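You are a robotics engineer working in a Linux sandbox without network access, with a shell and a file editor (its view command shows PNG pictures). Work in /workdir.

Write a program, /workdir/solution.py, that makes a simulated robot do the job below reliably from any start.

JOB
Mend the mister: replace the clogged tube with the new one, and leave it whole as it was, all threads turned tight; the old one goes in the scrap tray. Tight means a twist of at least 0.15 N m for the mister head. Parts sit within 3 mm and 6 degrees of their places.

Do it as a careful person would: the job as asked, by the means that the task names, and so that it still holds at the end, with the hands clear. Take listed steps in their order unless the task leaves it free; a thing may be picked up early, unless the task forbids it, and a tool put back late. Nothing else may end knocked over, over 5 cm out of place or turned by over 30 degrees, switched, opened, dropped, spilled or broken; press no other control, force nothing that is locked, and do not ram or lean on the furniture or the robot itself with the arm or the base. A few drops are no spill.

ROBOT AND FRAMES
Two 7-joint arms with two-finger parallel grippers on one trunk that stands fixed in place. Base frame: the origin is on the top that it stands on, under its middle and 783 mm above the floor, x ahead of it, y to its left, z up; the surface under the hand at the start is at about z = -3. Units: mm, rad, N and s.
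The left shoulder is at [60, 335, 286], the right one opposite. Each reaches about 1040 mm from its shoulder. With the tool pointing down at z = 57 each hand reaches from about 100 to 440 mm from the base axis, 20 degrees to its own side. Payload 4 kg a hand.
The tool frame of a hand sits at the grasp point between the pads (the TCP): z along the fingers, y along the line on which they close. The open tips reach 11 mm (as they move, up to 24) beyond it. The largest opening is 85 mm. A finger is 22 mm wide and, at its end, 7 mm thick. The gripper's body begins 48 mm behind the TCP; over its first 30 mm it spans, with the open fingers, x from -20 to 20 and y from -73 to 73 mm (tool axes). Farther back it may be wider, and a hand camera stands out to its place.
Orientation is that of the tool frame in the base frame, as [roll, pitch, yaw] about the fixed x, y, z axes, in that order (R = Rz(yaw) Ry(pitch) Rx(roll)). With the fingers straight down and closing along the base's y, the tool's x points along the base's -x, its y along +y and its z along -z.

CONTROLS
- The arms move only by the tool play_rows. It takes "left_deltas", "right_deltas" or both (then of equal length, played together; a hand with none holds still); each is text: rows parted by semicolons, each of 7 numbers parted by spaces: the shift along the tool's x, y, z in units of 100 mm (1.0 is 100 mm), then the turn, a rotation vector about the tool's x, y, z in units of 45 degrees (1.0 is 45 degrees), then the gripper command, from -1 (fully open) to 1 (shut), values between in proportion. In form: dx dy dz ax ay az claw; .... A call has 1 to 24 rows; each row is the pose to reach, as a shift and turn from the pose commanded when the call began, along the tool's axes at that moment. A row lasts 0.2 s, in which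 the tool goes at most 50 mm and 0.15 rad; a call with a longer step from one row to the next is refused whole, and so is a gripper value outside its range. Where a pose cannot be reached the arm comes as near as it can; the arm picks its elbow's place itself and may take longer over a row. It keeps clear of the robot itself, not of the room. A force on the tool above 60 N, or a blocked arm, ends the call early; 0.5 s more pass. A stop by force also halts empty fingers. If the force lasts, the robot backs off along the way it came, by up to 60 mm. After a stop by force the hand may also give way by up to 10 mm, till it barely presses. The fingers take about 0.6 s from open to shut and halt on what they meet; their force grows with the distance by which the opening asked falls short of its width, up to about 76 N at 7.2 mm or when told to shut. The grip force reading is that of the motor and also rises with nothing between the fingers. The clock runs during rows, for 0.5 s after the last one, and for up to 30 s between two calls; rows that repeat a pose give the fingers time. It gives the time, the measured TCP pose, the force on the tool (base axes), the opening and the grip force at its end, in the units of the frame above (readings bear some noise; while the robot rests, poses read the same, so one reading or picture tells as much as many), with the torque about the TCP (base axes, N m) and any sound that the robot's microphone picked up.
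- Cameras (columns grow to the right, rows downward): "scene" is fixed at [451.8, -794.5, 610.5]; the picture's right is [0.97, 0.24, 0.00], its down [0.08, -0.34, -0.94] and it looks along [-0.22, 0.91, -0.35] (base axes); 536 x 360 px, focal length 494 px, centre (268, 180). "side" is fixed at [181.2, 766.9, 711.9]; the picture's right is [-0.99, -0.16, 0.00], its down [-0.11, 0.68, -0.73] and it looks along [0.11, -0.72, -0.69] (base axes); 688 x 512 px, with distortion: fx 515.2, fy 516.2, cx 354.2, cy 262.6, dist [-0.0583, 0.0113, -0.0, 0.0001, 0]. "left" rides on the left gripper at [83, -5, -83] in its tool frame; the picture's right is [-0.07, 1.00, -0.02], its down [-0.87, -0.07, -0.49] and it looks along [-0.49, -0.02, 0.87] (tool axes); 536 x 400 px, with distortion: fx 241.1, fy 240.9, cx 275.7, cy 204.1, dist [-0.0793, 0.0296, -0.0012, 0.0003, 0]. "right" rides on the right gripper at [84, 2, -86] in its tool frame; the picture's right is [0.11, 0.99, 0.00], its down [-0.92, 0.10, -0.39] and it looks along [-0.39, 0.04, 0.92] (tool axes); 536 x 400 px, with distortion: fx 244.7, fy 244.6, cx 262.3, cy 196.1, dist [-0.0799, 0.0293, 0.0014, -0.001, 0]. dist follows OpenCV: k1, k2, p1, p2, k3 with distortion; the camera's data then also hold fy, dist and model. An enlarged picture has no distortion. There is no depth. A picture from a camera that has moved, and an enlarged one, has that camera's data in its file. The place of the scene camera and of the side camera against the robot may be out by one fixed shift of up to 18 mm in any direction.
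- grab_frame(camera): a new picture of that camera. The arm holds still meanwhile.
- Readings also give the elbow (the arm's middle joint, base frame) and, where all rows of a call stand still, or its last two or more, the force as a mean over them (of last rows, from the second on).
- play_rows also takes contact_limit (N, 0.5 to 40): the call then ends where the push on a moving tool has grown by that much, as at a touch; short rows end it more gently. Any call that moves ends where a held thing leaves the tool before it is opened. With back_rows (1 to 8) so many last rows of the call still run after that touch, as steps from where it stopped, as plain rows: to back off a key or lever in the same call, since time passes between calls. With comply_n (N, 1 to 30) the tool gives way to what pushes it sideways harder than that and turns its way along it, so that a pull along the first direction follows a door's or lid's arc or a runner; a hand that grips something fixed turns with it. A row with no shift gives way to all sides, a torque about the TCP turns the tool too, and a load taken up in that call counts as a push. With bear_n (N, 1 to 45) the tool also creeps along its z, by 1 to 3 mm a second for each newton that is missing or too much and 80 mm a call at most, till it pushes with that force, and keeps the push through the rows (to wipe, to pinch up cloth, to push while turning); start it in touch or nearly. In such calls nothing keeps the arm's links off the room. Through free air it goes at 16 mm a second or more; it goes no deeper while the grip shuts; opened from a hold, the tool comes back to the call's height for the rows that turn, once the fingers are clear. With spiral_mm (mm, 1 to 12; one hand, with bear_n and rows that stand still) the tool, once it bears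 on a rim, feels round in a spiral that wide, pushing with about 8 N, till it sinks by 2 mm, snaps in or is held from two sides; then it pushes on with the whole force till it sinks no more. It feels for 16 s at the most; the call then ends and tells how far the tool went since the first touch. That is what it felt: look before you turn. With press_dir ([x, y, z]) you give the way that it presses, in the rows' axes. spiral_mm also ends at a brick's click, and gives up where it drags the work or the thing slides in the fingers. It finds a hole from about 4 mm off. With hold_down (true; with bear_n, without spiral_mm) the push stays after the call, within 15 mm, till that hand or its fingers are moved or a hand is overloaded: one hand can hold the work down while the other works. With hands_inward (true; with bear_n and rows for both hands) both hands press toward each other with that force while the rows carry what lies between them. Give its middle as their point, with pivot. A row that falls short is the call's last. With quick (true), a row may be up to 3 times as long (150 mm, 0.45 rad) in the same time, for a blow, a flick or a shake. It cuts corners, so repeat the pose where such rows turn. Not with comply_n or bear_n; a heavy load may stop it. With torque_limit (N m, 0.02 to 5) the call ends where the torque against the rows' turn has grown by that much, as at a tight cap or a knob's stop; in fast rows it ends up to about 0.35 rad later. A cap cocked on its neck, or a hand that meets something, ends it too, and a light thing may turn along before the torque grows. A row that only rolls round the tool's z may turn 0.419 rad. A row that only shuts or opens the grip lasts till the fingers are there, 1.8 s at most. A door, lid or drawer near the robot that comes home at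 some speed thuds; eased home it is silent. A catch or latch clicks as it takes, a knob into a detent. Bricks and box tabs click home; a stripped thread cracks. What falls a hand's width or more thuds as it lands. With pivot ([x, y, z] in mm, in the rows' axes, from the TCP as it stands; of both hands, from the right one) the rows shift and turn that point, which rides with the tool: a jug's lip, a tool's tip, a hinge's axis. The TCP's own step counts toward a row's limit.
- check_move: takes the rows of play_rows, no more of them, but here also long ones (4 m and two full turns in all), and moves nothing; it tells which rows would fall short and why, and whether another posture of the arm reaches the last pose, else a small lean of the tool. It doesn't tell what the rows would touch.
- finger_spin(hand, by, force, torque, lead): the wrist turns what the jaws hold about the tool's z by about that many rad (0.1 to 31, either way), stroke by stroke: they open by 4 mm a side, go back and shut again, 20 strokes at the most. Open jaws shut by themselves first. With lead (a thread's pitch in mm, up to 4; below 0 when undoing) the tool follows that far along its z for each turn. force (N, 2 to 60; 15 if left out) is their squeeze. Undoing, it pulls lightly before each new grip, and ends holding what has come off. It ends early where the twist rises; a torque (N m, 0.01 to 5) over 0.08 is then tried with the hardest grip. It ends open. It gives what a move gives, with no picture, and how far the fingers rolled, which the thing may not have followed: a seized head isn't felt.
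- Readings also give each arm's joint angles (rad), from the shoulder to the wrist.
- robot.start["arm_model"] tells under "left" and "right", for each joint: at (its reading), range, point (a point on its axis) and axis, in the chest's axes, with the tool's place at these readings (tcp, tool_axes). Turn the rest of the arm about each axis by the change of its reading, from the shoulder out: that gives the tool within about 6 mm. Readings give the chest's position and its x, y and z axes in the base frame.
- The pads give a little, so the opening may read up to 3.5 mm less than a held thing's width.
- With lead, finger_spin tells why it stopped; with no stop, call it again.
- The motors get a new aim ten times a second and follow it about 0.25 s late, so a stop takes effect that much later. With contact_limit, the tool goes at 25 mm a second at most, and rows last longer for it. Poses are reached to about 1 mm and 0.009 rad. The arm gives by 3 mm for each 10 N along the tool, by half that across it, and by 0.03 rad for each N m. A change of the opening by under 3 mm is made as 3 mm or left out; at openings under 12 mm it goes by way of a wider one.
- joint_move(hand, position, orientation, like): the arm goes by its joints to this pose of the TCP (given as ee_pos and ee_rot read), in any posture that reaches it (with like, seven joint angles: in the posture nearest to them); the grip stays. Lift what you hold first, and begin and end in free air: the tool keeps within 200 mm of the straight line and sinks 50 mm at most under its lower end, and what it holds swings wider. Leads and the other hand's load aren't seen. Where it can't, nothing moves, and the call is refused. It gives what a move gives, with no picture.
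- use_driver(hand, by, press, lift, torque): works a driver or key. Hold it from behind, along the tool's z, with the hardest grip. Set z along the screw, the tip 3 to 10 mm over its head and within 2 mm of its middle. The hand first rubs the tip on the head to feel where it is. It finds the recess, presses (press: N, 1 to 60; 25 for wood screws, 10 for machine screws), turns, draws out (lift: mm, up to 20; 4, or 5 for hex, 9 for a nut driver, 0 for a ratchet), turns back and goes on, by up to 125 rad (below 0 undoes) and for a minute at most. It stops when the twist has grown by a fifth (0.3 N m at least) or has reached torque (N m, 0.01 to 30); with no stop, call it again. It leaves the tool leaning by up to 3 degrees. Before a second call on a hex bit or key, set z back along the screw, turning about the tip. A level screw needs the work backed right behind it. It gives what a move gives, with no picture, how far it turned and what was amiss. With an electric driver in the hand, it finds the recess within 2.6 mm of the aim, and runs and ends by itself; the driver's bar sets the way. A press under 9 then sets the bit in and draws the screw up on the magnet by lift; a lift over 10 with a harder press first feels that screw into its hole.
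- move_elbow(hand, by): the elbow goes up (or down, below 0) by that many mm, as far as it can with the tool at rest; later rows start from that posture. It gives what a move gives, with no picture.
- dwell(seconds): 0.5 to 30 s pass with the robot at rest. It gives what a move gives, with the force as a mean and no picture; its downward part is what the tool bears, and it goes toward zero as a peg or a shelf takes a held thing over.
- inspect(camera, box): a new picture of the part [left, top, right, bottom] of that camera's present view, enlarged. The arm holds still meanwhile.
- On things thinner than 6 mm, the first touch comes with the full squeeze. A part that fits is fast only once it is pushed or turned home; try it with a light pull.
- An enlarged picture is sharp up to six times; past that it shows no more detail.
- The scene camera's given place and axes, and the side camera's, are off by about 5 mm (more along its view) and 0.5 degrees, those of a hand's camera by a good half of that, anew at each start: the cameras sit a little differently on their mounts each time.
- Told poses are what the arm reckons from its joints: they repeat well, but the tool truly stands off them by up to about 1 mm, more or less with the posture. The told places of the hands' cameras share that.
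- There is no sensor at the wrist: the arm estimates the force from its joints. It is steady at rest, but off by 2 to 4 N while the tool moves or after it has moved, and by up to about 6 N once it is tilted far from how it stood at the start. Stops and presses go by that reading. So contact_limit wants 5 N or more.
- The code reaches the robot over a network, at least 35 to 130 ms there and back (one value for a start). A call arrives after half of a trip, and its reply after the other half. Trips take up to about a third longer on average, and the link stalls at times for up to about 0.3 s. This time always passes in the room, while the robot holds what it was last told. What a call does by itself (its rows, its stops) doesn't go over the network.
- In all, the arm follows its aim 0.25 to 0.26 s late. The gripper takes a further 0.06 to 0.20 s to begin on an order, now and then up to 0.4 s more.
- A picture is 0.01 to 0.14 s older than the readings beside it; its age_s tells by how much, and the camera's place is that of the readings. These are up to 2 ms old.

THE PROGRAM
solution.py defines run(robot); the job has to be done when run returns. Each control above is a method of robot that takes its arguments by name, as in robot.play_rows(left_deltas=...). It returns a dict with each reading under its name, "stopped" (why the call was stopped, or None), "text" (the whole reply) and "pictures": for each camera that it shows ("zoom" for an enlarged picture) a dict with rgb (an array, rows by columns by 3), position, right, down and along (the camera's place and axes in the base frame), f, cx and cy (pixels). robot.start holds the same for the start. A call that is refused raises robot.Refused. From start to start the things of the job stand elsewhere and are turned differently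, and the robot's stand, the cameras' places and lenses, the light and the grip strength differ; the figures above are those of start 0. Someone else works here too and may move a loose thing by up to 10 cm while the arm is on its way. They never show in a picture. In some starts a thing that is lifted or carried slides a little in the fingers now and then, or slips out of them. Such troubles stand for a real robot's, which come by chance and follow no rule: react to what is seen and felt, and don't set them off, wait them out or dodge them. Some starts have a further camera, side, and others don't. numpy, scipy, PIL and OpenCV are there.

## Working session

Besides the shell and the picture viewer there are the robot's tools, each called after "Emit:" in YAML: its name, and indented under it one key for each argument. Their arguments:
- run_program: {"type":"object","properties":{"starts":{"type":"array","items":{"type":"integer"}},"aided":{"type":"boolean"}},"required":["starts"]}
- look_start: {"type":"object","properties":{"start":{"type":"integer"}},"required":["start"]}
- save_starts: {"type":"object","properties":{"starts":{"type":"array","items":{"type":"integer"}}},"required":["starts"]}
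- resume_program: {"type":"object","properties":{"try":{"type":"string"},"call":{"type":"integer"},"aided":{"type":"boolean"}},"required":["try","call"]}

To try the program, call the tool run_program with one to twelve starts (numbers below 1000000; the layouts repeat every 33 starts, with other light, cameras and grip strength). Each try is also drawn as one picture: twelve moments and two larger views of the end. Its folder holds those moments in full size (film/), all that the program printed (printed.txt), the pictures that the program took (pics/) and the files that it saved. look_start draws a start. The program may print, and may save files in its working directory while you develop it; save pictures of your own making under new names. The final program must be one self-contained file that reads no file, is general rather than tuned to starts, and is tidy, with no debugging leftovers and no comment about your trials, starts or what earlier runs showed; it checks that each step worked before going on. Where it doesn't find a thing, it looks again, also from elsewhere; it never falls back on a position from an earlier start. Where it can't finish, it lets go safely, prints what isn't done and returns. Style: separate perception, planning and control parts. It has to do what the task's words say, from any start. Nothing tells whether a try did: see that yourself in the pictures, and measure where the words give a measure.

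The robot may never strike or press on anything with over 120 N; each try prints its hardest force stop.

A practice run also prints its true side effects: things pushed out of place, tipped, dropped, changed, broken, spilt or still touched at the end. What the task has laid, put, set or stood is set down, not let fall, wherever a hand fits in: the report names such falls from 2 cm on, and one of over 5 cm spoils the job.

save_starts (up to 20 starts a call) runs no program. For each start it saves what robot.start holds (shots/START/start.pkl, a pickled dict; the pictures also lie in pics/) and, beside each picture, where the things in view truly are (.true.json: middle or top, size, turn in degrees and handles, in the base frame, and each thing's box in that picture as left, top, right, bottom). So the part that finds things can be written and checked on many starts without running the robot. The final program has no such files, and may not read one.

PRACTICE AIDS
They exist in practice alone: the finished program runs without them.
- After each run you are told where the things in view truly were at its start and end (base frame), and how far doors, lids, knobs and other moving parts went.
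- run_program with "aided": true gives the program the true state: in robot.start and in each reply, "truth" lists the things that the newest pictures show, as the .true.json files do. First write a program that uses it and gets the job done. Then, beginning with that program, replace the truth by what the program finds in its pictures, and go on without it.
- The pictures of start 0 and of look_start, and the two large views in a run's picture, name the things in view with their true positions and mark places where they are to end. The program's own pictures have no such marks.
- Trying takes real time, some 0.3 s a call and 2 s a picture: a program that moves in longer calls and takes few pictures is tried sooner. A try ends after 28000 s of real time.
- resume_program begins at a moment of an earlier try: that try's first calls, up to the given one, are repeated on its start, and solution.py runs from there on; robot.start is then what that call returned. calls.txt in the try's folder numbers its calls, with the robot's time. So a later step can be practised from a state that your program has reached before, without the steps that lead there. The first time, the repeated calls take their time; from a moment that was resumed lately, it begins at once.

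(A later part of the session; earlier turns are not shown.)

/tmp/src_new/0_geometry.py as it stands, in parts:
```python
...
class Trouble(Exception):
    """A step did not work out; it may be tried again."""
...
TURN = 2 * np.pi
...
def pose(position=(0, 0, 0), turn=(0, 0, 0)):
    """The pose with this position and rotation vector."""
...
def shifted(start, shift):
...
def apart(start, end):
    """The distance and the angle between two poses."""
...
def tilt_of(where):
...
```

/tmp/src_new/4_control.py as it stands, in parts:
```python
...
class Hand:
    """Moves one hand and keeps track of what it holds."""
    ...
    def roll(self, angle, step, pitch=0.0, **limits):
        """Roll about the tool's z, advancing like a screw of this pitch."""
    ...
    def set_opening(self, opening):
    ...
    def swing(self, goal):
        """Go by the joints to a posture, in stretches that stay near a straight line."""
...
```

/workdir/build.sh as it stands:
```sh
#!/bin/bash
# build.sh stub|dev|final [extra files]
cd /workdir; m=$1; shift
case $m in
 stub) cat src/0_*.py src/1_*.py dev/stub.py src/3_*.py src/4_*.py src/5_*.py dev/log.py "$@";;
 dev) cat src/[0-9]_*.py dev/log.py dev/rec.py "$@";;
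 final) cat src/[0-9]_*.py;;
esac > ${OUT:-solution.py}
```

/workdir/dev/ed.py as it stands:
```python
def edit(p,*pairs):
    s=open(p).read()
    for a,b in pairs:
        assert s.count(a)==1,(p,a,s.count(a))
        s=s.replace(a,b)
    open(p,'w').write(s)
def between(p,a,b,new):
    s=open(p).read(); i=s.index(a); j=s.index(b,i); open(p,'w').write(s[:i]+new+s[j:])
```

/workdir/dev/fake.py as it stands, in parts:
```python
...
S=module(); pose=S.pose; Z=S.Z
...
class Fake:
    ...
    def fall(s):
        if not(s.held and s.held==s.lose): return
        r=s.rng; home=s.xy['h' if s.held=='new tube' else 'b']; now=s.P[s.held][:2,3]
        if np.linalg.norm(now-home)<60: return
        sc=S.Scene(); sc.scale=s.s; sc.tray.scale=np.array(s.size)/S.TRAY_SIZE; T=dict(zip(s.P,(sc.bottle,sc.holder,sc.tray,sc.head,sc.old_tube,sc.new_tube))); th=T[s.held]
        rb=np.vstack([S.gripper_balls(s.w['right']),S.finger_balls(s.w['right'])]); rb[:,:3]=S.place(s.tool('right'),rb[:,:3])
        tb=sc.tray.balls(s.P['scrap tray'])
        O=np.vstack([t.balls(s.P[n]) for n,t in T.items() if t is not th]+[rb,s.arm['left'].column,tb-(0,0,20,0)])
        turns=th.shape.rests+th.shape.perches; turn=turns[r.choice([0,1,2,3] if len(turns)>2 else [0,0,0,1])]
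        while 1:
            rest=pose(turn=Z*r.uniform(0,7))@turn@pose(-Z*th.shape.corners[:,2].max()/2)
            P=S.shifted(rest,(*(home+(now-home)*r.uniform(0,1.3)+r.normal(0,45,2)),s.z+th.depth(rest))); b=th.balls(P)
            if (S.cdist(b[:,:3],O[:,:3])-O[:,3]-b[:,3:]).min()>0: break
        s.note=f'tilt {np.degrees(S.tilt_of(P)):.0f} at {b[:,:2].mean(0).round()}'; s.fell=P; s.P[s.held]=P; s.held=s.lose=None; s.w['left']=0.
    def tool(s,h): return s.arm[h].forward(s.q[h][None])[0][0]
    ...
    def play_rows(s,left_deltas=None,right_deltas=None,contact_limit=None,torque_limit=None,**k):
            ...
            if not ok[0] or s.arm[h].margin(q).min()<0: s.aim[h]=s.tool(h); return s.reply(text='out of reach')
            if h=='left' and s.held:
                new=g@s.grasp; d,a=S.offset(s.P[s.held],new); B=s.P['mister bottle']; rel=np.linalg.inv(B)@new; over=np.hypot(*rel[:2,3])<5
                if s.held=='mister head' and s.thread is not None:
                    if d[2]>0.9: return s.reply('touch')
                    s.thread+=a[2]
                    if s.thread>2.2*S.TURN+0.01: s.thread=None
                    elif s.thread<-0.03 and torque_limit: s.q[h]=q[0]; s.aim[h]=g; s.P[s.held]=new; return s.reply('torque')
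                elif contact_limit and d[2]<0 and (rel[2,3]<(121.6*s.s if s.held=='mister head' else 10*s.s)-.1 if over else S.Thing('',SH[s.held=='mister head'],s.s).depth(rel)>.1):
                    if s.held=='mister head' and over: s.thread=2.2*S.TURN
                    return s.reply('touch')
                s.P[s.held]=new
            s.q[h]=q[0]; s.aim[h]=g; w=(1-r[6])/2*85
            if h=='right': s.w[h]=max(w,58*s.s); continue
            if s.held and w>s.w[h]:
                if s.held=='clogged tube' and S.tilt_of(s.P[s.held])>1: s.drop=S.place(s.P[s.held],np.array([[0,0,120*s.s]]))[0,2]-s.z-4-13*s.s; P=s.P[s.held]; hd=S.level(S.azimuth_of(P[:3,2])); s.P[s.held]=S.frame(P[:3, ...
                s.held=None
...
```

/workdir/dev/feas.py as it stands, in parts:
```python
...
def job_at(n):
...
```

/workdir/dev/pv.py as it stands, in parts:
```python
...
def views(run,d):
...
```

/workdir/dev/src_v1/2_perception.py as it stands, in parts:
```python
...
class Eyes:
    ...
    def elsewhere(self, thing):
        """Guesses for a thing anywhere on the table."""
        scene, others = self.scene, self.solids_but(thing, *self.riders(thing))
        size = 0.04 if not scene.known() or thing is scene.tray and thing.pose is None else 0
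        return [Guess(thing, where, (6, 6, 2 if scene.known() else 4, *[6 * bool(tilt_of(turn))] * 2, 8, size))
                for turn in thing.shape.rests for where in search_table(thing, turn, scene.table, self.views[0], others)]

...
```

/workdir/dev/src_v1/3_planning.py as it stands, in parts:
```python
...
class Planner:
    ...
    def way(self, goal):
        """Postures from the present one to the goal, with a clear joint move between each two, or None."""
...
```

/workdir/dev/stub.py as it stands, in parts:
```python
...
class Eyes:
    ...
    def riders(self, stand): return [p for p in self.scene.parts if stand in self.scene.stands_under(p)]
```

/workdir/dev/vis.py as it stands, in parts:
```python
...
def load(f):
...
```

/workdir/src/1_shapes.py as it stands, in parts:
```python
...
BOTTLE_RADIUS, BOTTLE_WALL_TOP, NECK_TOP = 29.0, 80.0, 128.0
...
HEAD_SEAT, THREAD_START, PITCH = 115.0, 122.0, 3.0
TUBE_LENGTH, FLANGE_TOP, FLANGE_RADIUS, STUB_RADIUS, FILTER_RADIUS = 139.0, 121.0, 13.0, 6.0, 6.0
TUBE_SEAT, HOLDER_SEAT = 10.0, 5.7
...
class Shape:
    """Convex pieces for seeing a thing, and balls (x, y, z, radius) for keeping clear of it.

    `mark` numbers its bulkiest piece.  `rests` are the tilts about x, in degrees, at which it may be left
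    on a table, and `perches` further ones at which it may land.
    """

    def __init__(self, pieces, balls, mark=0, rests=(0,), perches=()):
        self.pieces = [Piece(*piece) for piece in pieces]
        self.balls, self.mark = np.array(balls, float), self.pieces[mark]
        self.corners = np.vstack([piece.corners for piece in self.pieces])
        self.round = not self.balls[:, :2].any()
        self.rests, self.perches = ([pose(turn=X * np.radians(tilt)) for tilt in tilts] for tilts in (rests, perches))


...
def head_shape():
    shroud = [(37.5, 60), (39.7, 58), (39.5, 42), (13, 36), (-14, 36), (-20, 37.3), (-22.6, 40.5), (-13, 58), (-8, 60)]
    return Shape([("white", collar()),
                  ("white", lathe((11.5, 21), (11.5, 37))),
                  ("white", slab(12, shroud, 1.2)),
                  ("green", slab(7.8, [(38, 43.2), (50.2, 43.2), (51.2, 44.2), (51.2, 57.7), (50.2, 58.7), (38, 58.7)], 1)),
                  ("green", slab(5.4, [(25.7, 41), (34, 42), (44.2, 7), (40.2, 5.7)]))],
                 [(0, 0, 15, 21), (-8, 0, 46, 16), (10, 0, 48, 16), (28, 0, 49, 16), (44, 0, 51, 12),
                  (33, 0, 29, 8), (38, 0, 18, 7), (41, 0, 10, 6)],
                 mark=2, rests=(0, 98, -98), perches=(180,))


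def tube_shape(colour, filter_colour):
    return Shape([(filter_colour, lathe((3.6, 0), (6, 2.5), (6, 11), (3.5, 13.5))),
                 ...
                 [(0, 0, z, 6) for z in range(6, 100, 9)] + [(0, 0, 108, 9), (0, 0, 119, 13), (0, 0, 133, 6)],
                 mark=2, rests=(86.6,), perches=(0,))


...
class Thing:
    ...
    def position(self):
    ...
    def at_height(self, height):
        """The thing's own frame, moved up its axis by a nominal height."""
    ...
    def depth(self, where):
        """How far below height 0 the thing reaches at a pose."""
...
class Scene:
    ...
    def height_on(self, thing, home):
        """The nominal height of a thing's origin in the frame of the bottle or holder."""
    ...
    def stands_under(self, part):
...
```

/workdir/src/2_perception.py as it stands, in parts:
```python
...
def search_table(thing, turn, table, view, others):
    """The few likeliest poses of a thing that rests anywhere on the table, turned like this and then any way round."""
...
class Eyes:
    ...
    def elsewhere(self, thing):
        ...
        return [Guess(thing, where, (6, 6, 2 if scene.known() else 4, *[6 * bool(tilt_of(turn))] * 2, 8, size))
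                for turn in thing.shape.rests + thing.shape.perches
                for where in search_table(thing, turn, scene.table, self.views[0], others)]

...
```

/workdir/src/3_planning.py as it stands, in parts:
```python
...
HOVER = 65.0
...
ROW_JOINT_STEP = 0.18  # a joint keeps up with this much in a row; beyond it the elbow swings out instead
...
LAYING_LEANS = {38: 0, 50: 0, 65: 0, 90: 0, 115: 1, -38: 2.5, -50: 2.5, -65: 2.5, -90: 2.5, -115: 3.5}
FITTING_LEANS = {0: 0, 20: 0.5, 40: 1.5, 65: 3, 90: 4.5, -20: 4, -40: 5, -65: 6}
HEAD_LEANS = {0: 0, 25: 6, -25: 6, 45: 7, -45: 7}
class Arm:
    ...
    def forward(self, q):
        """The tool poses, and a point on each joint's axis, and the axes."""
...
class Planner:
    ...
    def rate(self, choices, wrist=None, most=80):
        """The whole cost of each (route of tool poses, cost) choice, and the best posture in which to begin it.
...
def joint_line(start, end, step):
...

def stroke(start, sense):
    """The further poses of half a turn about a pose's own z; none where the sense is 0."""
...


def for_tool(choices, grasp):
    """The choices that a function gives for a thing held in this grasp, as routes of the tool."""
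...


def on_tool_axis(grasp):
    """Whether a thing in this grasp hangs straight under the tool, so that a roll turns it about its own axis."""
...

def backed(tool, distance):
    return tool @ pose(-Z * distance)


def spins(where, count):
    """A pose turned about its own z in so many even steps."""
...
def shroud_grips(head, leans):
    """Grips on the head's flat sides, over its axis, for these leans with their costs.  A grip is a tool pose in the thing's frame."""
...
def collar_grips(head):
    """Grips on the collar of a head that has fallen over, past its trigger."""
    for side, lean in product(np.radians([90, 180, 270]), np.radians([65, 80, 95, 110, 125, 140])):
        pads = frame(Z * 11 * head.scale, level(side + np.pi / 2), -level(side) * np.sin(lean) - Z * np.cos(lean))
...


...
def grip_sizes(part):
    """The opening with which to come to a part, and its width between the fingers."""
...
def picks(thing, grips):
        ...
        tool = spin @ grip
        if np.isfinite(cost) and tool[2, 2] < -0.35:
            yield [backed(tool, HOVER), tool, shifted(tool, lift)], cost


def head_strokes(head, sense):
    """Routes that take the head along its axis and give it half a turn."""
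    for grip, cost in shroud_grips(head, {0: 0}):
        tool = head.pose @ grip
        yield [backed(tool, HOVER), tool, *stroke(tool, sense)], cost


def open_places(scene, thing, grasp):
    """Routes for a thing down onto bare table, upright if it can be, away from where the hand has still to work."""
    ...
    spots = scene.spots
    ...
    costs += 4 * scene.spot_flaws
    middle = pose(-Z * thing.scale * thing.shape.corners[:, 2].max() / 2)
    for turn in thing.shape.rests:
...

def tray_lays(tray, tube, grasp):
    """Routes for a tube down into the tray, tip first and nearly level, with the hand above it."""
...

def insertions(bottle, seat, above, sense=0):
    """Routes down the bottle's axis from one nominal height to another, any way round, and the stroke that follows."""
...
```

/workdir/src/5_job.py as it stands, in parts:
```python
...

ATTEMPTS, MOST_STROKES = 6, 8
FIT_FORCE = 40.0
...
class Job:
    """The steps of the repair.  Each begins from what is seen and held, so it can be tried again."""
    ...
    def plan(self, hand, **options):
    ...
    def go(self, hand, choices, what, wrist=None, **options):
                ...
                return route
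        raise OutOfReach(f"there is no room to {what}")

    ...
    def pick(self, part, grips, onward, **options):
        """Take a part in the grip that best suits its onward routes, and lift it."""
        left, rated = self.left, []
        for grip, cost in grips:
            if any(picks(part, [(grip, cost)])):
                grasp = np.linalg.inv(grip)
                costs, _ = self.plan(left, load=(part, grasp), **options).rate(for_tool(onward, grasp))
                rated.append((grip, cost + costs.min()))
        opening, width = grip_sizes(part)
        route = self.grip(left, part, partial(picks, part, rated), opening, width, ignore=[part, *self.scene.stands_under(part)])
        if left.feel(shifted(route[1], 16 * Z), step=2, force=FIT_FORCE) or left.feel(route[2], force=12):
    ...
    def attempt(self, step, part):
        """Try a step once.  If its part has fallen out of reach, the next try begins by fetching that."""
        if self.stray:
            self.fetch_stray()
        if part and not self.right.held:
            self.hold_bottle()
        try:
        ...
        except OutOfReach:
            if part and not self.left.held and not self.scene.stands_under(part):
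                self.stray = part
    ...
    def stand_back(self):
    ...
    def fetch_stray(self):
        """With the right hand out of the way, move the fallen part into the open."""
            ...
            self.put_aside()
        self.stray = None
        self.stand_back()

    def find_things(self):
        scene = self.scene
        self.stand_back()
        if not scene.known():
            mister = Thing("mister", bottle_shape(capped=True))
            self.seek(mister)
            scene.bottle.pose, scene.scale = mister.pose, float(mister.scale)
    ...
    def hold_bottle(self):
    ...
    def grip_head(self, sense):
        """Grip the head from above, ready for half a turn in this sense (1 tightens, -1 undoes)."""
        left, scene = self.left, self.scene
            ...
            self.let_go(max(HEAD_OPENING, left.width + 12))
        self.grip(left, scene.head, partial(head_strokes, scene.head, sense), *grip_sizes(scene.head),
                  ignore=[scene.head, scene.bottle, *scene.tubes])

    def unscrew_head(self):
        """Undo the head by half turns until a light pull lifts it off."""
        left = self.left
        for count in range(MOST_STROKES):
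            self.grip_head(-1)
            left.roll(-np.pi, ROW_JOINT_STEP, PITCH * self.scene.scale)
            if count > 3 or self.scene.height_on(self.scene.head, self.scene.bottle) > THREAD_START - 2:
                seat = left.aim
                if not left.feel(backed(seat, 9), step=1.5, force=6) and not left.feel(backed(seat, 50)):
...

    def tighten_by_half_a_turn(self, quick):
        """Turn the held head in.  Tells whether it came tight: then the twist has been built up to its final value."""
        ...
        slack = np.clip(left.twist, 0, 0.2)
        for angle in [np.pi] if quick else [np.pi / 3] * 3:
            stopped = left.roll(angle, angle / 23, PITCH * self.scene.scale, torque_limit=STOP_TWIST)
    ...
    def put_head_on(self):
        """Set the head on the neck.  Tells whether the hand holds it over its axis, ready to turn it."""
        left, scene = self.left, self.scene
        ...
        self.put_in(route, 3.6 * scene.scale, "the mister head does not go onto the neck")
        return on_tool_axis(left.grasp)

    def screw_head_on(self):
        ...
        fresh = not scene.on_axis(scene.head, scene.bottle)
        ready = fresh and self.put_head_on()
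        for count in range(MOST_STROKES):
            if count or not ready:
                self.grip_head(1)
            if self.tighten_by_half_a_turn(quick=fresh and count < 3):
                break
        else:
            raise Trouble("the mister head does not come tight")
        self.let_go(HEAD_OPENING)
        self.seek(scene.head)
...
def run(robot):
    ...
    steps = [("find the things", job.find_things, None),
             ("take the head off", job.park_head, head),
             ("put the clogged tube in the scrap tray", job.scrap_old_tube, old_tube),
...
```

```bash
cd /workdir && python - <<'E'
import sys; sys.path.insert(0,'dev')
from ed import *
edit('src/1_shapes.py',
('''    `mark` numbers its bulkiest piece.  `rests` are the tilts about x, in degrees, at which it may be left
    on a table, and `perches` further ones at which it may land.
    """

    def __init__(self, pieces, balls, mark=0, rests=(0,), perches=()):''','''    `mark` numbers its bulkiest piece.  `rests` are the tilts about x, in degrees, at which it can come to rest
    on a table, each with the cost of leaving it so.
    """

    def __init__(self, pieces, balls, mark=0, rests=((0, 0),)):'''),
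('''        self.rests, self.perches = ([pose(turn=X * np.radians(tilt)) for tilt in tilts] for tilts in (rests, perches))
''','''        self.rests, self.rest_costs = zip(*((pose(turn=X * np.radians(tilt)), cost) for tilt, cost in rests))
'''),
('rests=(0, 98, -98), perches=(180,))','rests=((0, 0), (98, 3), (-98, 3), (180, 15)))'),
('rests=(86.6,), perches=(0,))','rests=((86.6, 0), (0, np.inf)))'))
edit('src/2_perception.py',('''                for turn in thing.shape.rests + thing.shape.perches
                for where in search_table(thing, turn, scene.table, self.views[0], others)]''','''                for turn in thing.shape.rests for where in search_table(thing, turn, scene.table, self.views[0], others)]'''))
between('src/3_planning.py','    middle = pose(-Z * thing.scale','def tray_lays','''    shape = thing.shape
    for turn, cost in zip(shape.rests, shape.rest_costs):
        rest = turn @ pose(-Z * shape.mark.middle[2] * thing.scale)
        rest = min(spins(rest, 72 if shape.round else 1), key=lambda spin: spin[2, :3] @ grasp[2, :3])
        if np.isfinite(cost) and from_above(rest @ np.linalg.inv(grasp)):
            for k, where in product(np.argsort(costs)[:120], spins(pose(Z * thing.depth(rest)), 8) @ rest):
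                top_inward = np.sin(tilt_of(rest)) - where[0, 2]
                yield [shifted(where, spots[k] + 45 * Z), shifted(where, spots[k])], costs[k] + cost + 3 * top_inward


''')
edit('src/3_planning.py',('and tool[2, 2] < -0.35:','and from_above(tool):'),('def backed(tool','''def from_above(tool):
    return tool[2, 2] < -0.35


def backed(tool'''),('[65, 80, 95, 110, 125, 140]','[65, 80, 95, 110, 125, 140, 160, 180]'))
edit('dev/fake.py',("""@turn@pose(-Z*th.shape.corners[:,2].max()/2)""","""@turn@pose(-Z*20)"""),("r.uniform(0,1.3)+r.normal(0,45,2)","r.uniform(0,1.)+r.normal(0,30,2)"))
E
(N=20 python dev/fake.py "range(0,33,2)" "['o1','n1','h1']" | sed 's/there is //g; s/0, 0, 0, 0, 0,//; s/{.*}//' | cut -c1-250 > /tmp/o.txt &) ; sleep 570; cat /tmp/o.txt
```

```text
51 runs 51 with trouble 51 failed
0 o1 FAIL  t=174 cpu=4 swings=8 leans=[ 50] drop=-1  Trying: 'Shape' object has no attribute 'perches'
2 o1 FAIL  t=176 cpu=5 swings=12 leans=[ 38] drop=-1  Trying: 'Shape' object has no attribute 'perches'
4 o1 FAIL  t=181 cpu=4 swings=9 leans=[ 50] drop=-1  Trying: 'Shape' object has no attribute 'perches'
6 o1 FAIL  t=177 cpu=5 swings=10 leans=[ 38] drop=-1  Trying: 'Shape' object has no attribute 'perches'
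8 o1 FAIL  t=172 cpu=4 swings=11 leans=[ 38] drop=-1  Trying: 'Shape' object has no attribute 'perches'
10 o1 FAIL  t=178 cpu=4 swings=11 leans=[ 38] drop=-1  Trying: 'Shape' object has no attribute 'perches'
12 o1 FAIL  t=176 cpu=4 swings=13 leans=[ 50] drop=-1  Trying: 'Shape' object has no attribute 'perches'
14 o1 FAIL  t=169 cpu=5 swings=9 leans=[ 38] drop=-1  Trying: 'Shape' object has no attribute 'perches'
16 o1 FAIL  t=176 cpu=4 swings=9 leans=[ 38] drop=-1  Trying: 'Shape' object has no attribute 'perches'
18 o1 FAIL  t=172 cpu=4 swings=11 leans=[ 38] drop=-1  Trying: 'Shape' object has no attribute 'perches'
20 o1 FAIL  t=173 cpu=4 swings=8 leans=[ 50] drop=-1  Trying: 'Shape' object has no attribute 'perches'
22 o1 FAIL  t=182 cpu=4 swings=13 leans=[ 65] drop=-1  Trying: 'Shape' object has no attribute 'perches'
24 o1 FAIL  t=172 cpu=4 swings=9 leans=[ 38] drop=-1  Trying: 'Shape' object has no attribute 'perches'
26 o1 FAIL  t=178 cpu=4 swings=9 leans=[ 38] drop=-1  Trying: 'Shape' object has no attribute 'perches'
28 o1 FAIL  t=173 cpu=4 swings=7 leans=[ 38] drop=-1  Trying: 'Shape' object has no attribute 'perches'
30 o1 FAIL  t=171 cpu=5 swings=10 leans=[ 50] drop=-1  Trying: 'Shape' object has no attribute 'perches'
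32 o1 FAIL  t=172 cpu=4 swings=11 leans=[ 50] drop=-1  Trying: 'Shape' object has no attribute 'perches'
0 n1 FAIL  t=204 cpu=6 swings=10 leans=[ 50, 0] drop=18  Trying: 'Shape' object has no attribute 'perches'
2 n1 FAIL  t=210 cpu=5 swings=15 leans=[ 38, 0] drop=11  Trying: 'Shape' object has no attribute 'perches'
4 n1 FAIL  t=224 cpu=6 swings=11 leans=[ 50, 20] drop=24  Trying: 'Shape' object has no attribute 'perches'
t [0. 0. 0. 0.]; cpu [0. 0. 0. 0.]; swings [0. 0. 0. 0.]; drop [0. 0. 0. 0.]; 
```

```bash
cd /workdir && sed -i 's/th.shape.rests+th.shape.perches/th.shape.rests/; s/for r in sorted(bad,key=lambda r:.FAIL. not in r)/for r in [r for r in bad if "FAIL" in r or os.environ.get("ALL")]/' dev/fake.py && cat > fk.sh <<'E'
#!/bin/bash
N=${N:-14} python /workdir/dev/fake.py "$@" | sed 's/there is //g; s/0, 0, 0, 0, 0,//; s/{.*}//; s/Trying: //g' | cut -c1-250
E
chmod +x fk.sh; time ./fk.sh "range(0,33,2)" "['o1','n1','h1']"
```

```text
Still running in the background as job /tmp/bash_jobs.1000/0a5f435abd8a (pid 6423).
```

```bash
cat /tmp/bash_jobs.1000/0a5f435abd8a/stdout
```

```text
51 runs 28 with trouble 17 failed
2 o1 FAIL  t=198 cpu=48 swings=13 leans=[ 38] drop=-1 tilt 87 at [320. 409.] no room to grip the clogged tube.
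16 o1 FAIL  t=198 cpu=54 swings=9 leans=[ 38] drop=-1 tilt 87 at [187. 291.] no room to grip the clogged tube.
10 n1 FAIL  t=449 cpu=57 swings=30 leans=[ 38, 20, 65, 65, 65, 65] drop=16 tilt 87 at [287. 178.] no room to grip the new tube.
28 n1 FAIL  t=423 cpu=55 swings=18 leans=[ 38, 20, -90, 90, 90, 90] drop=16 tilt 87 at [295. 342.] no room to grip the new tube.
0 h1 FAIL  t=342 cpu=123 swings=13 leans=[ 50, 0, -180, -140, -140, -140, -140] drop=18 tilt 180 at [401. 133.] no room to grip the mister head. the mister head is caught.
10 h1 FAIL  t=263 cpu=6 swings=15 leans=[ 38, 20, 80] drop=16 tilt 98 at [319. 228.] no room to grip the mister head.
12 h1 FAIL  t=241 cpu=40 swings=15 leans=[ 50, 0] drop=17 tilt 0 at [403. 236.] no room to grip the mister head.
14 h1 FAIL  t=233 cpu=47 swings=10 leans=[ 38, 0] drop=16 tilt 0 at [310.  55.] no room to grip the mister head.
16 h1 FAIL  t=233 cpu=40 swings=8 leans=[ 38, 0] drop=18 tilt 0 at [380. 259.] no room to grip the mister head.
18 h1 FAIL  t=246 cpu=72 swings=15 leans=[ 38, 0] drop=30 tilt 98 at [378. 249.] no room to grip the mister head.
20 h1 FAIL  t=337 cpu=23 swings=14 leans=[ 50, 0, 80, -80, -80, -80, -80, -80] drop=11 tilt 98 at [352. -27.] no room to grip the mister head. the mister head is caught.
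22 h1 FAIL  t=349 cpu=125 swings=25 leans=[ 65, 20, -160, -160, -160, -160, -160] drop=16 tilt 180 at [269. 415.] no room to grip the mister head. the mister head is caught.
24 h1 FAIL  t=353 cpu=34 swings=22 leans=[ 38, 20, -140, 80, 80, 80, 80, 80] drop=18 tilt 180 at [307. 169.] no room to grip the mister head. the mister head is caught.
26 h1 FAIL  t=383 cpu=81 swings=35 leans=[ 38, 0, -125, 95, 95, 95, 95] drop=18 tilt 98 at [398. 107.] no room to grip the mister head. the mister head is caught.
t [367.  402.  464.8 480. ]; cpu [ 7.   9.5 23.7 25. ]; swings [15.  21.  29.7 33. ]; drop [10.  18.  24.7 30. ]; 
```

```bash
cd /workdir && sed -i 's/elif contact_limit and d\[2\]<0 and/elif contact_limit and new[2,3]<s.P[s.held][2,3] and/' dev/fake.py && cd dev && python why.py "[(10,'n1'),(28,'n1'),(2,'o1','fell',1),(16,'o1','fell',1)]+[(n,'h1','fell',1) for n in (12,14,16,18)]+[(10,'h1')]" | sed 's/\/inf//g'; grep -E "^(10|12|14|16|18) h1" /tmp/fake/all.txt | cut -c1-90
```

```text
== 10 n1 end at [255. 243.   4.] axis [ 0.7 -0.7  0.1] leftC [170. 431.]
   19:far-42 40:other-11 65:other-2 90:other5/13 19:floor-57 40:far-17 65:other-2
== 28 n1 end at [299. 232.  -1.] axis [0.7 0.7 0.1] leftC [170. 419.]
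   19:leftC-134 40:leftC-88 65:far8 90:floor16/6 19:leftC-134 40:leftC-88 65:leftC-13
== 2 o1 fell at [263. 443.   5.] axis [ 0.8 -0.5  0.1] leftC [170. 493.]
   38:floor-12 50:r head-9 65:r head-2 90:leftC-17 115:r head-16 38:floor-17 50:r head-9 65:r head-2 90:leftC-13 115:r head-16 59:holder-29 90:holder-16 119:leftC-21 59:holder-29 90:holder-14 119:leftC-21
== 16 o1 fell at [198. 361.  -1.] axis [-0.1 -1.   0.1] leftC [170. 401.]
   38:p tray-1 50:p tray-1 65:p tray5 90:p tray-4 115:leftC-6 38:floor-15 50:p tray-1 65:p tray5 90:p tray-4 115:leftC-6 59:p tray-2 90:leftC-43 119:leftC-22 59:p tray-1 90:leftC-9 119:mast-34
== 12 h1 fell at [381. 245.  -2.] axis [0. 0. 1.] leftC [170. 493.]
   0:bottle-22 25:bottle-31 25:bottle-5 45:bottle-31 45:far-41 0:bottle-22 25:bottle-5 25:bottle-31 45:far-41 45:bottle-31
== 14 h1 fell at [298.  36.  -1.] axis [0. 0. 1.] leftC [170. 375.]
   0:bottle-19 25:other-39 25:bottle-10 45:bottle-29 45:holder-9 0:bottle-19 25:bottle-10 25:other-39 45:holder-11 45:bottle-29
== 16 h1 fell at [395. 239.  -7.] axis [0. 0. 1.] leftC [170. 401.]
   0:holder-16 25:holder-16 25:holder-16 45:holder-9 45:leftC-79 0:holder-16 25:holder-16 25:holder-16 45:leftC-79 45:holder-9
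== 18 h1 fell at [348. 274.  13.] axis [ 0.2 -1.  -0.1] leftC [170. 496.]
   65:bottle-20 65:bottle-20 80:bottle-20 80:bottle-20 95:bottle-15 95:bottle-15 110:holder-6 110:bottle-3 125:holder-15 125:holder-14 140:leftC-40 140:leftC-40 160:leftC-113 160:leftC-113
== 10 h1 end at [258. 158. 111.] axis [-0. -0.  1.] leftC [170. 431.]
   0:other25 25:other6/11 25:mast22 45:other-12 45:mast-34 0:other25/0 25:w tube25 25:other6/9 45:mast-17 45:other-12
10 h1 FAIL {'b': [258.0, 158.0], 'h': [283.0, 332.0], 't': [183.0, 311.0]} t=263 cpu=6 swi
12 h1 FAIL {'b': [340.0, 203.0], 'h': [346.0, 411.0], 't': [248.0, 372.0]} t=241 cpu=40 sw
14 h1 FAIL {'b': [323.0, -6.0], 'h': [380.0, 119.0], 't': [246.0, 253.0]} t=233 cpu=47 swi
16 h1 FAIL {'b': [366.0, 131.0], 'h': [348.0, 202.0], 't': [237.0, 279.0]} t=233 cpu=40 sw
18 h1 FAIL {'b': [290.0, 220.0], 'h': [330.0, 321.0], 't': [247.0, 376.0]} t=246 cpu=72 sw
```

```bash
cd /workdir/dev && tail -8 /tmp/fake/10_h1/log.txt | cut -c1-220; python - <<'E'
from feas import *
e=pickle.load(open('/tmp/fake/10_h1/end.pkl','rb')); f,j=job_at(10); sc=j.scene
for t in sc.parts: t.pose=e['P'][t.name]
print(j.left.arm.low,j.left.arm.high); print(sc.head.pose)
P=j.plan(j.left,opening=48,ignore=[sc.head,sc.bottle,*sc.tubes])
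print(P.rate(list(S.head_strokes(sc.head,1))))
E
```

```text
141 t 253.4 play_ move<settle<reach<bring [1] L [268.4, 168.4, 157.3] F 0 Mz 0 0 w 33.2 q [0.1, 1.0, 0.4, 1.9, -0.8, 1.8, 0.1]  ['']
144 t 254.2 play_ move<settle<bring<put_head_on [1] L [268.4, 168.4, 157.3] F 0 Mz 0 0 w 33.2 q [0.1, 1.0, 0.4, 1.9, -0.8, 1.8, 0.1]  ['']
145 t 256.0 play_ feel<lower<put_in<put_head_on [6, 8.0] L [268.4, 168.4, 129.2] F 0 Mz 0 0 w 33.2 q [0.1, 1.1, 0.4, 1.9, -0.8, 1.8, 0.1]  ['']
146 t 257.8 play_ feel<lower<put_in<put_head_on [9, 6] L [268.4, 168.4, 123.7] F 0 Mz 0 0 w 33.2 q [0.1, 1.1, 0.4, 1.9, -0.8, 1.8, 0.1] touch ['']
147 t 259.0 play_ set_opening<release<let_go<grip_head [3] L [268.4, 168.4, 123.7] F 0 Mz 0 0 w 48.0 q [0.1, 1.1, 0.4, 1.9, -0.8, 1.8, 0.1]  ['']
148 t 260.2 play_ move<let_go<grip_head<screw_head_on [3] L [285.8, 185.9, 168.0] F 0 Mz 0 0 w 48.0 q [0.1, 1.0, 0.4, 1.9, -0.7, 1.9, 0.1]  ['']
151 t 261.4 play_ set_opening<release<clear_hands<give_up [3] R [259.0, 152.1, 68.7] F 0 Mz 0 0 w 85.0 q [0.6, 1.1, -0.1, 2.2, 1.1, -1.3, 0.2]  ['']
152 t 263.2 play_ move<clear_hands<give_up<one [6] R [270.3, 88.1, 76.7] F 0 Mz 0 0 w 85.0 q [0.4, 1.1, 0.0, 2.3, 1.2, -1.4, 0.3]  ['']
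[-3.1 -2.2 -3.1  0.  -3.1 -2.  -3.1] [3.1 2.2 3.1 2.5 3.1 2.  3.1]
[[ -0.7  -0.7  -0.  258. ]
 [  0.7  -0.7  -0.  158. ]
 [ -0.   -0.    1.  110.9]
 [  0.    0.    0.    1. ]]
(array([inf, inf]), array([[0., 0., 0., 0., 0., 0., 0.],
       [0., 0., 0., 0., 0., 0., 0.]]))
```

```bash
cd /workdir/dev && cat > yaw.py <<'E'
from feas import *
def row(n):
    f=Fake(n); os.chdir('/tmp/fake/x'); j=S.Job(f); j.find_things(); j.hold_bottle(); sc=j.scene; out=[]
    P=j.plan(j.left,opening=48,ignore=[sc.head,sc.bottle,*sc.tubes])
    for a in range(0,180,2):
        sc.head.pose=sc.bottle.at_height(115)@pose(turn=Z*np.radians(a)); out.append(P.rate(list(S.head_strokes(sc.head,-1)))[0].min())
    out=np.array(out); return f'{n}: inf {np.isinf(out).sum()} >5 {(out>5).sum()} med {np.median(out):.1f} max {out[np.isfinite(out)].max():.1f};'
if __name__=='__main__':
    print('%.4f'%Fake(0).arm['left'].high[6])
    from multiprocessing import Pool
    with Pool(2) as p: print(' '.join(p.map(row,range(33))))
E
time python yaw.py
```

```text
3.0543
0: inf 0 >5 0 med 0.6 max 2.6; 1: inf 0 >5 0 med 3.1 max 3.8; 2: inf 0 >5 0 med 1.5 max 3.9; 3: inf 0 >5 0 med 2.1 max 3.5; 4: inf 4 >5 5 med 1.2 max 5.1; 5: inf 4 >5 10 med 3.7 max 8.0; 6: inf 0 >5 0 med 1.3 max 3.2; 7: inf 0 >5 0 med 0.7 max 2.2; 8: inf 0 >5 1 med 2.9 max 5.2; 9: inf 0 >5 0 med 2.0 max 2.9; 10: inf 0 >5 68 med 5.4 max 8.1; 11: inf 0 >5 0 med 2.5 max 3.5; 12: inf 0 >5 0 med 0.7 max 2.9; 13: inf 0 >5 0 med 0.8 max 3.0; 14: inf 0 >5 0 med 3.4 max 4.0; 15: inf 0 >5 0 med 2.3 max 3.5; 16: inf 0 >5 0 med 0.7 max 1.8; 17: inf 0 >5 0 med 2.1 max 3.3; 18: inf 0 >5 5 med 2.7 max 5.8; 19: inf 0 >5 0 med 2.0 max 3.4; 20: inf 0 >5 0 med 1.9 max 2.4; 21: inf 0 >5 0 med 0.7 max 1.8; 22: inf 23 >5 87 med 6.3 max 10.6; 23: inf 0 >5 0 med 0.8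 max 1.8; 24: inf 0 >5 0 med 0.7 max 3.2; 25: inf 0 >5 0 med 3.0 max 4.2; 26: inf 0 >5 0 med 0.7 max 2.0; 27: inf 0 >5 56 med 5.2 max 6.2; 28: inf 0 >5 51 med 5.1 max 5.6; 29: inf 0 >5 0 med 2.7 max 4.0; 30: inf 0 >5 0 med 0.7 max 3.0; 31: inf 0 >5 0 med 0.8 max 2.1; 32: inf 0 >5 0 med 1.4 max 3.9;
real	0m53.619s
user	1m39.928s
sys	0m0.190s
```

```bash
cd /workdir && python - <<'E'
import sys; sys.path.insert(0,'dev')
from ed import *
between('src/3_planning.py','def stroke(start','def for_tool','''def strokes(route, sense):
    """Choices that end a route with a turn about its own z in this sense: half a turn, or less if it must be."""
    for angle in np.radians([180, 120, 60]):
        yield route + [route[-1] @ pose(turn=Z * sense * part) for part in (angle / 2, angle)], 6 * (np.pi - angle)


def stroke_angle(route):
    return apart(route[1], route[-1])[1]


''')
between('src/3_planning.py','def head_strokes','def open_places','''def head_strokes(head, sense):
    """Routes that take the head along its axis and turn it."""
    for grip, _ in shroud_grips(head, {0: 0}):
        yield from strokes([head.pose @ backed(grip, HOVER), head.pose @ grip], sense)


''')
s=open('src/3_planning.py').read(); s=s[:s.index('def insertions')]+'''def insertions(bottle, above, seat):
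    """Routes down the bottle's axis from one nominal height to another, any way round."""
    return [([start, end], 0.0) for start, end in zip(spins(bottle.at_height(above), 24), spins(bottle.at_height(seat), 24))]


def tube_insertions(bottle, grasp):
    return insertions(bottle, NECK_TOP + 14, TUBE_SEAT)


def head_insertions(bottle, grasp):
    """Routes for the head onto the neck, with its first stroke if the grasp allows that."""
    choices = insertions(bottle, TUBE_SEAT + TUBE_LENGTH + 10, THREAD_START)
    return [choice for route, _ in choices for choice in strokes(route, -1)] if on_tool_axis(grasp) else choices

'''
open('src/3_planning.py','w').write(s)
edit('src/5_job.py',
('ATTEMPTS, MOST_STROKES = 6, 8','ATTEMPTS = 6\nFREE_TURNS, THREAD_TURNS, MOST_TURNS = 1.55, 2.25, 3.9'),
('''        """Grip the head from above, ready for half a turn in this sense (1 tightens, -1 undoes)."""''','''        """Grip the head from above; gives the angle by which it can be turned in this sense (1 tightens, -1 undoes)."""'''),
('''        self.grip(left, scene.head, partial(head_strokes, scene.head, sense), *grip_sizes(scene.head),
                  ignore=[scene.head, scene.bottle, *scene.tubes])
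''','''        return stroke_angle(self.grip(left, scene.head, partial(head_strokes, scene.head, sense), *grip_sizes(scene.head),
                                      ignore=[scene.head, scene.bottle, *scene.tubes]))
'''),
('''        """Undo the head by half turns until a light pull lifts it off."""
        left = self.left
        for count in range(MOST_STROKES):
            self.grip_head(-1)
            left.roll(-np.pi, ROW_JOINT_STEP, PITCH * self.scene.scale)
            if count > 3 or self.scene.height_on(self.scene.head, self.scene.bottle) > THREAD_START - 2:
''','''        """Undo the head stroke by stroke until a light pull lifts it off."""
        left, scene, turns = self.left, self.scene, 0.0
        while turns < MOST_TURNS:
            angle = self.grip_head(-1)
            left.roll(-angle, ROW_JOINT_STEP, PITCH * scene.scale)
            turns += angle / TURN
            if turns > THREAD_TURNS or scene.height_on(scene.head, scene.bottle) > THREAD_START - 2:
'''),
('''    def tighten_by_half_a_turn(self, quick):''','''    def tighten(self, stroke, quick):'''),
('''for angle in [np.pi] if quick else [np.pi / 3] * 3:''','''for angle in [stroke] if quick else [stroke / 3] * 3:'''),
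('''Tells whether the hand holds it over its axis, ready to turn it."""''','''Gives the angle by which it can be turned in without a new grip."""'''),
('        return on_tool_axis(left.grasp)\n','        return stroke_angle(route) if on_tool_axis(left.grasp) else 0.0\n'),
('''        ready = fresh and self.put_head_on()
        for count in range(MOST_STROKES):
            if count or not ready:
                self.grip_head(1)
            if self.tighten_by_half_a_turn(quick=fresh and count < 3):
                break
        else:
            raise Trouble("the mister head does not come tight")
''','''        angle, turns = fresh and self.put_head_on() or self.grip_head(1), 0.0
        while not self.tighten(angle, quick=fresh and turns + angle / TURN < FREE_TURNS):
            turns += angle / TURN
            if turns > MOST_TURNS:
                raise Trouble("the mister head does not come tight")
            angle = self.grip_head(1)
'''))
edit('src/3_planning.py',('''    return apart(route[1], route[-1])[1]
''','''    return apart(route[1], route[-1])[1] if len(route) > 2 else 0.0
'''))
E
cd dev; time python yaw.py | tr ';' '\n' | grep -v ">5 0"
```

```text
3.0543
 4: inf 0 >5 5 med 1.2 max 7.3
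 5: inf 0 >5 10 med 3.7 max 9.9
 8: inf 0 >5 1 med 2.9 max 5.2
 10: inf 0 >5 68 med 5.4 max 8.1
 18: inf 0 >5 5 med 2.7 max 5.8
 22: inf 0 >5 87 med 6.3 max 13.5
 27: inf 0 >5 56 med 5.2 max 6.2
 28: inf 0 >5 51 med 5.1 max 5.6

real	1m39.656s
user	3m5.638s
sys	0m2.840s
```

```bash
cd /workdir && python - <<'E'
import sys; sys.path.insert(0,'dev')
from ed import *
edit('src/5_job.py',('''        if self.stray:
            self.fetch_stray()
        if part and not self.right.held:
''','''        scene = self.scene
        if self.stray:
            self.fetch_stray()
        if not self.right.held and part in (scene.head, *self.eyes.riders(scene.bottle)):
'''),('not self.left.held and not self.scene.stands_under(part)','not self.left.held and not scene.stands_under(part)'))
edit('src/3_planning.py',('FITTING_LEANS = {0: 0, 20: 0.5, 40: 1.5, 65: 3, 90: 4.5, -20: 4, -40: 5, -65: 6}','FITTING_LEANS = {0: 0, 20: 0.5, 40: 1.5, 60: 3, 75: 4, 90: 5, -20: 4, -40: 5, -60: 6, -75: 7}'))
E
time ./fk.sh "range(0,33,2)" "['n1','h1']"
```

```text
34 runs 19 with trouble 8 failed
18 n1 FAIL  t=316 cpu=26 swings=22 leans=[ 38, 0, 65, 75] drop=30 tilt 87 at [323. 236.] no room to grip the new tube. no room to grip the bottle.
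28 n1 FAIL  t=293 cpu=23 swings=17 leans=[ 38, 20, -90, 90] drop=16 tilt 87 at [295. 342.] no room to grip the new tube. no room to grip the bottle.
12 h1 FAIL  t=242 cpu=53 swings=15 leans=[ 50, 0] drop=17 tilt 0 at [403. 236.] no room to grip the mister head.
14 h1 FAIL  t=233 cpu=54 swings=10 leans=[ 38, 0] drop=16 tilt 0 at [310.  55.] no room to grip the mister head.
16 h1 FAIL  t=233 cpu=46 swings=8 leans=[ 38, 0] drop=18 tilt 0 at [380. 259.] no room to grip the mister head.
18 h1 FAIL  t=246 cpu=79 swings=15 leans=[ 38, 0] drop=30 tilt 98 at [378. 249.] no room to grip the mister head.
22 h1 FAIL  t=521 cpu=130 swings=41 leans=[ 65, 20, -160, -160, -140, -140, -140] drop=16 tilt 180 at [269. 415.] no room to grip the mister head.
30 h1 FAIL  t=233 cpu=19 swings=12 leans=[ 50, 0, 95] drop=18 tilt 98 at [330. 195.] no room to put the head on.
t [367.  407.5 515.5 618. ]; cpu [ 8.  15.  55.5 91. ]; swings [17.  22.5 33.5 42. ]; drop [11. 18. 24. 25.]; 
real	9m29.555s
user	18m10.898s
sys	0m6.612s
```

```bash
cd /workdir && python - <<'E'
import sys; sys.path.insert(0,'dev')
from ed import *
edit('src/5_job.py',('''*self.eyes.riders(scene.bottle)):
''','''*self.eyes.riders(scene.bottle)):
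            self.stand_back()
'''),('if part and not self.left.held and not','if part and not'),
('''        self.stray = None
        self.stand_back()
''','''        self.stray = None
'''),
('''             ("take the head off"''','''             ("hold the bottle", job.hold_bottle, None),
             ("take the head off"'''),
('''        left, rated = self.left, []
''','''        left, rated = self.left, []
        opening, width = grip_sizes(part)
'''),('''        opening, width = grip_sizes(part)
        route =''','''        route ='''),
('costs, _ = self.plan(left, load=(part, grasp), **options).rate(for_tool(onward, grasp))\n                rated.append((grip, cost + costs.min()))',
 'planner = self.plan(left, load=(part, grasp), **{"opening": width, **options})\n                rated.append((grip, cost + planner.rate(for_tool(onward, grasp))[0].min()))'))
E
cat > dev/drop.py <<'E'

# ===== drop injection (development)
import os
_plan = {'mister head': 'LH-LH', 'clogged tube': 'LH', 'new tube': 'LH'}
DROPS = {k: list(v) for k, v in _plan.items()}
def _due(hand, phase):
    todo = DROPS.get(hand.held.name) if hand.side == 'left' and hand.held else None
    if todo and todo[0] == phase:
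        todo.pop(0); return np.random.default_rng(int(np.abs(hand.q).sum() * 1e3))
def _drop(hand, phase):
    thing, hand.held = hand.held, None
    print('DROP', phase, thing.name, 'at', thing.position.round(), 'call', hand.link.n)
    hand.set_opening(hand.width + 8); hand.set_opening(0); hand.held = thing
_travel, _feel, _lower, _on = Hand.travel, Hand.feel, Job.lower, Job.put_head_on
def _t(self, way, rows):
    rng = _due(self, 'T')
    if not rng: return _travel(self, way, rows)
    line = np.vstack([joint_line(a, b, 0.02) for a, b in zip(way, way[1:])])
    track = self.arm.forward(line)[0][:, :2, 3]
    run = np.r_[0, np.linalg.norm(np.diff(track, axis=0), axis=1).cumsum()]
    k = int(np.searchsorted(run, run[-1] * rng.uniform(0.3, 0.7)))
    before = [w for w in way[1:] if np.abs(line - w).max(1).argmin() < k]
    for w in before + [line[k]]: self.swing(w)
    _drop(self, 'T'); self.swing(way[1 + len(before)])
def _f(self, goal, **k):
    rng = goal[2, 3] > self.aim[2, 3] + 30 and _due(self, 'L')
    if rng:
        _feel(self, shifted(self.aim, (goal - self.aim)[:3, 3] * rng.uniform(0.2, 0.9)), **k); _drop(self, 'L')
    return _feel(self, goal, **k)
def _l(self, goal, beyond):
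    if _due(self.left, 'H'): _drop(self.left, 'H')
    return _lower(self, goal, beyond)
def _o(self):
    todo = DROPS['mister head']
    if '-' in todo: del todo[:todo.index('-') + 1]
    return _on(self)
Hand.travel, Hand.feel, Job.lower, Job.put_head_on = _t, _f, _l, _o
E
./fk.sh "[(18,'n1'),(28,'n1'),(30,'h1'),(22,1),(22,None),(5,None)]" && ./build.sh dev dev/drop.py
```

```text
6 runs 3 with trouble 0 failed
t [368.  386.5 456.  463. ]; cpu [ 9.  10.5 24.  26. ]; swings [19.  22.  27.5 30. ]; drop [16. 16. 24. 30.]; 
```

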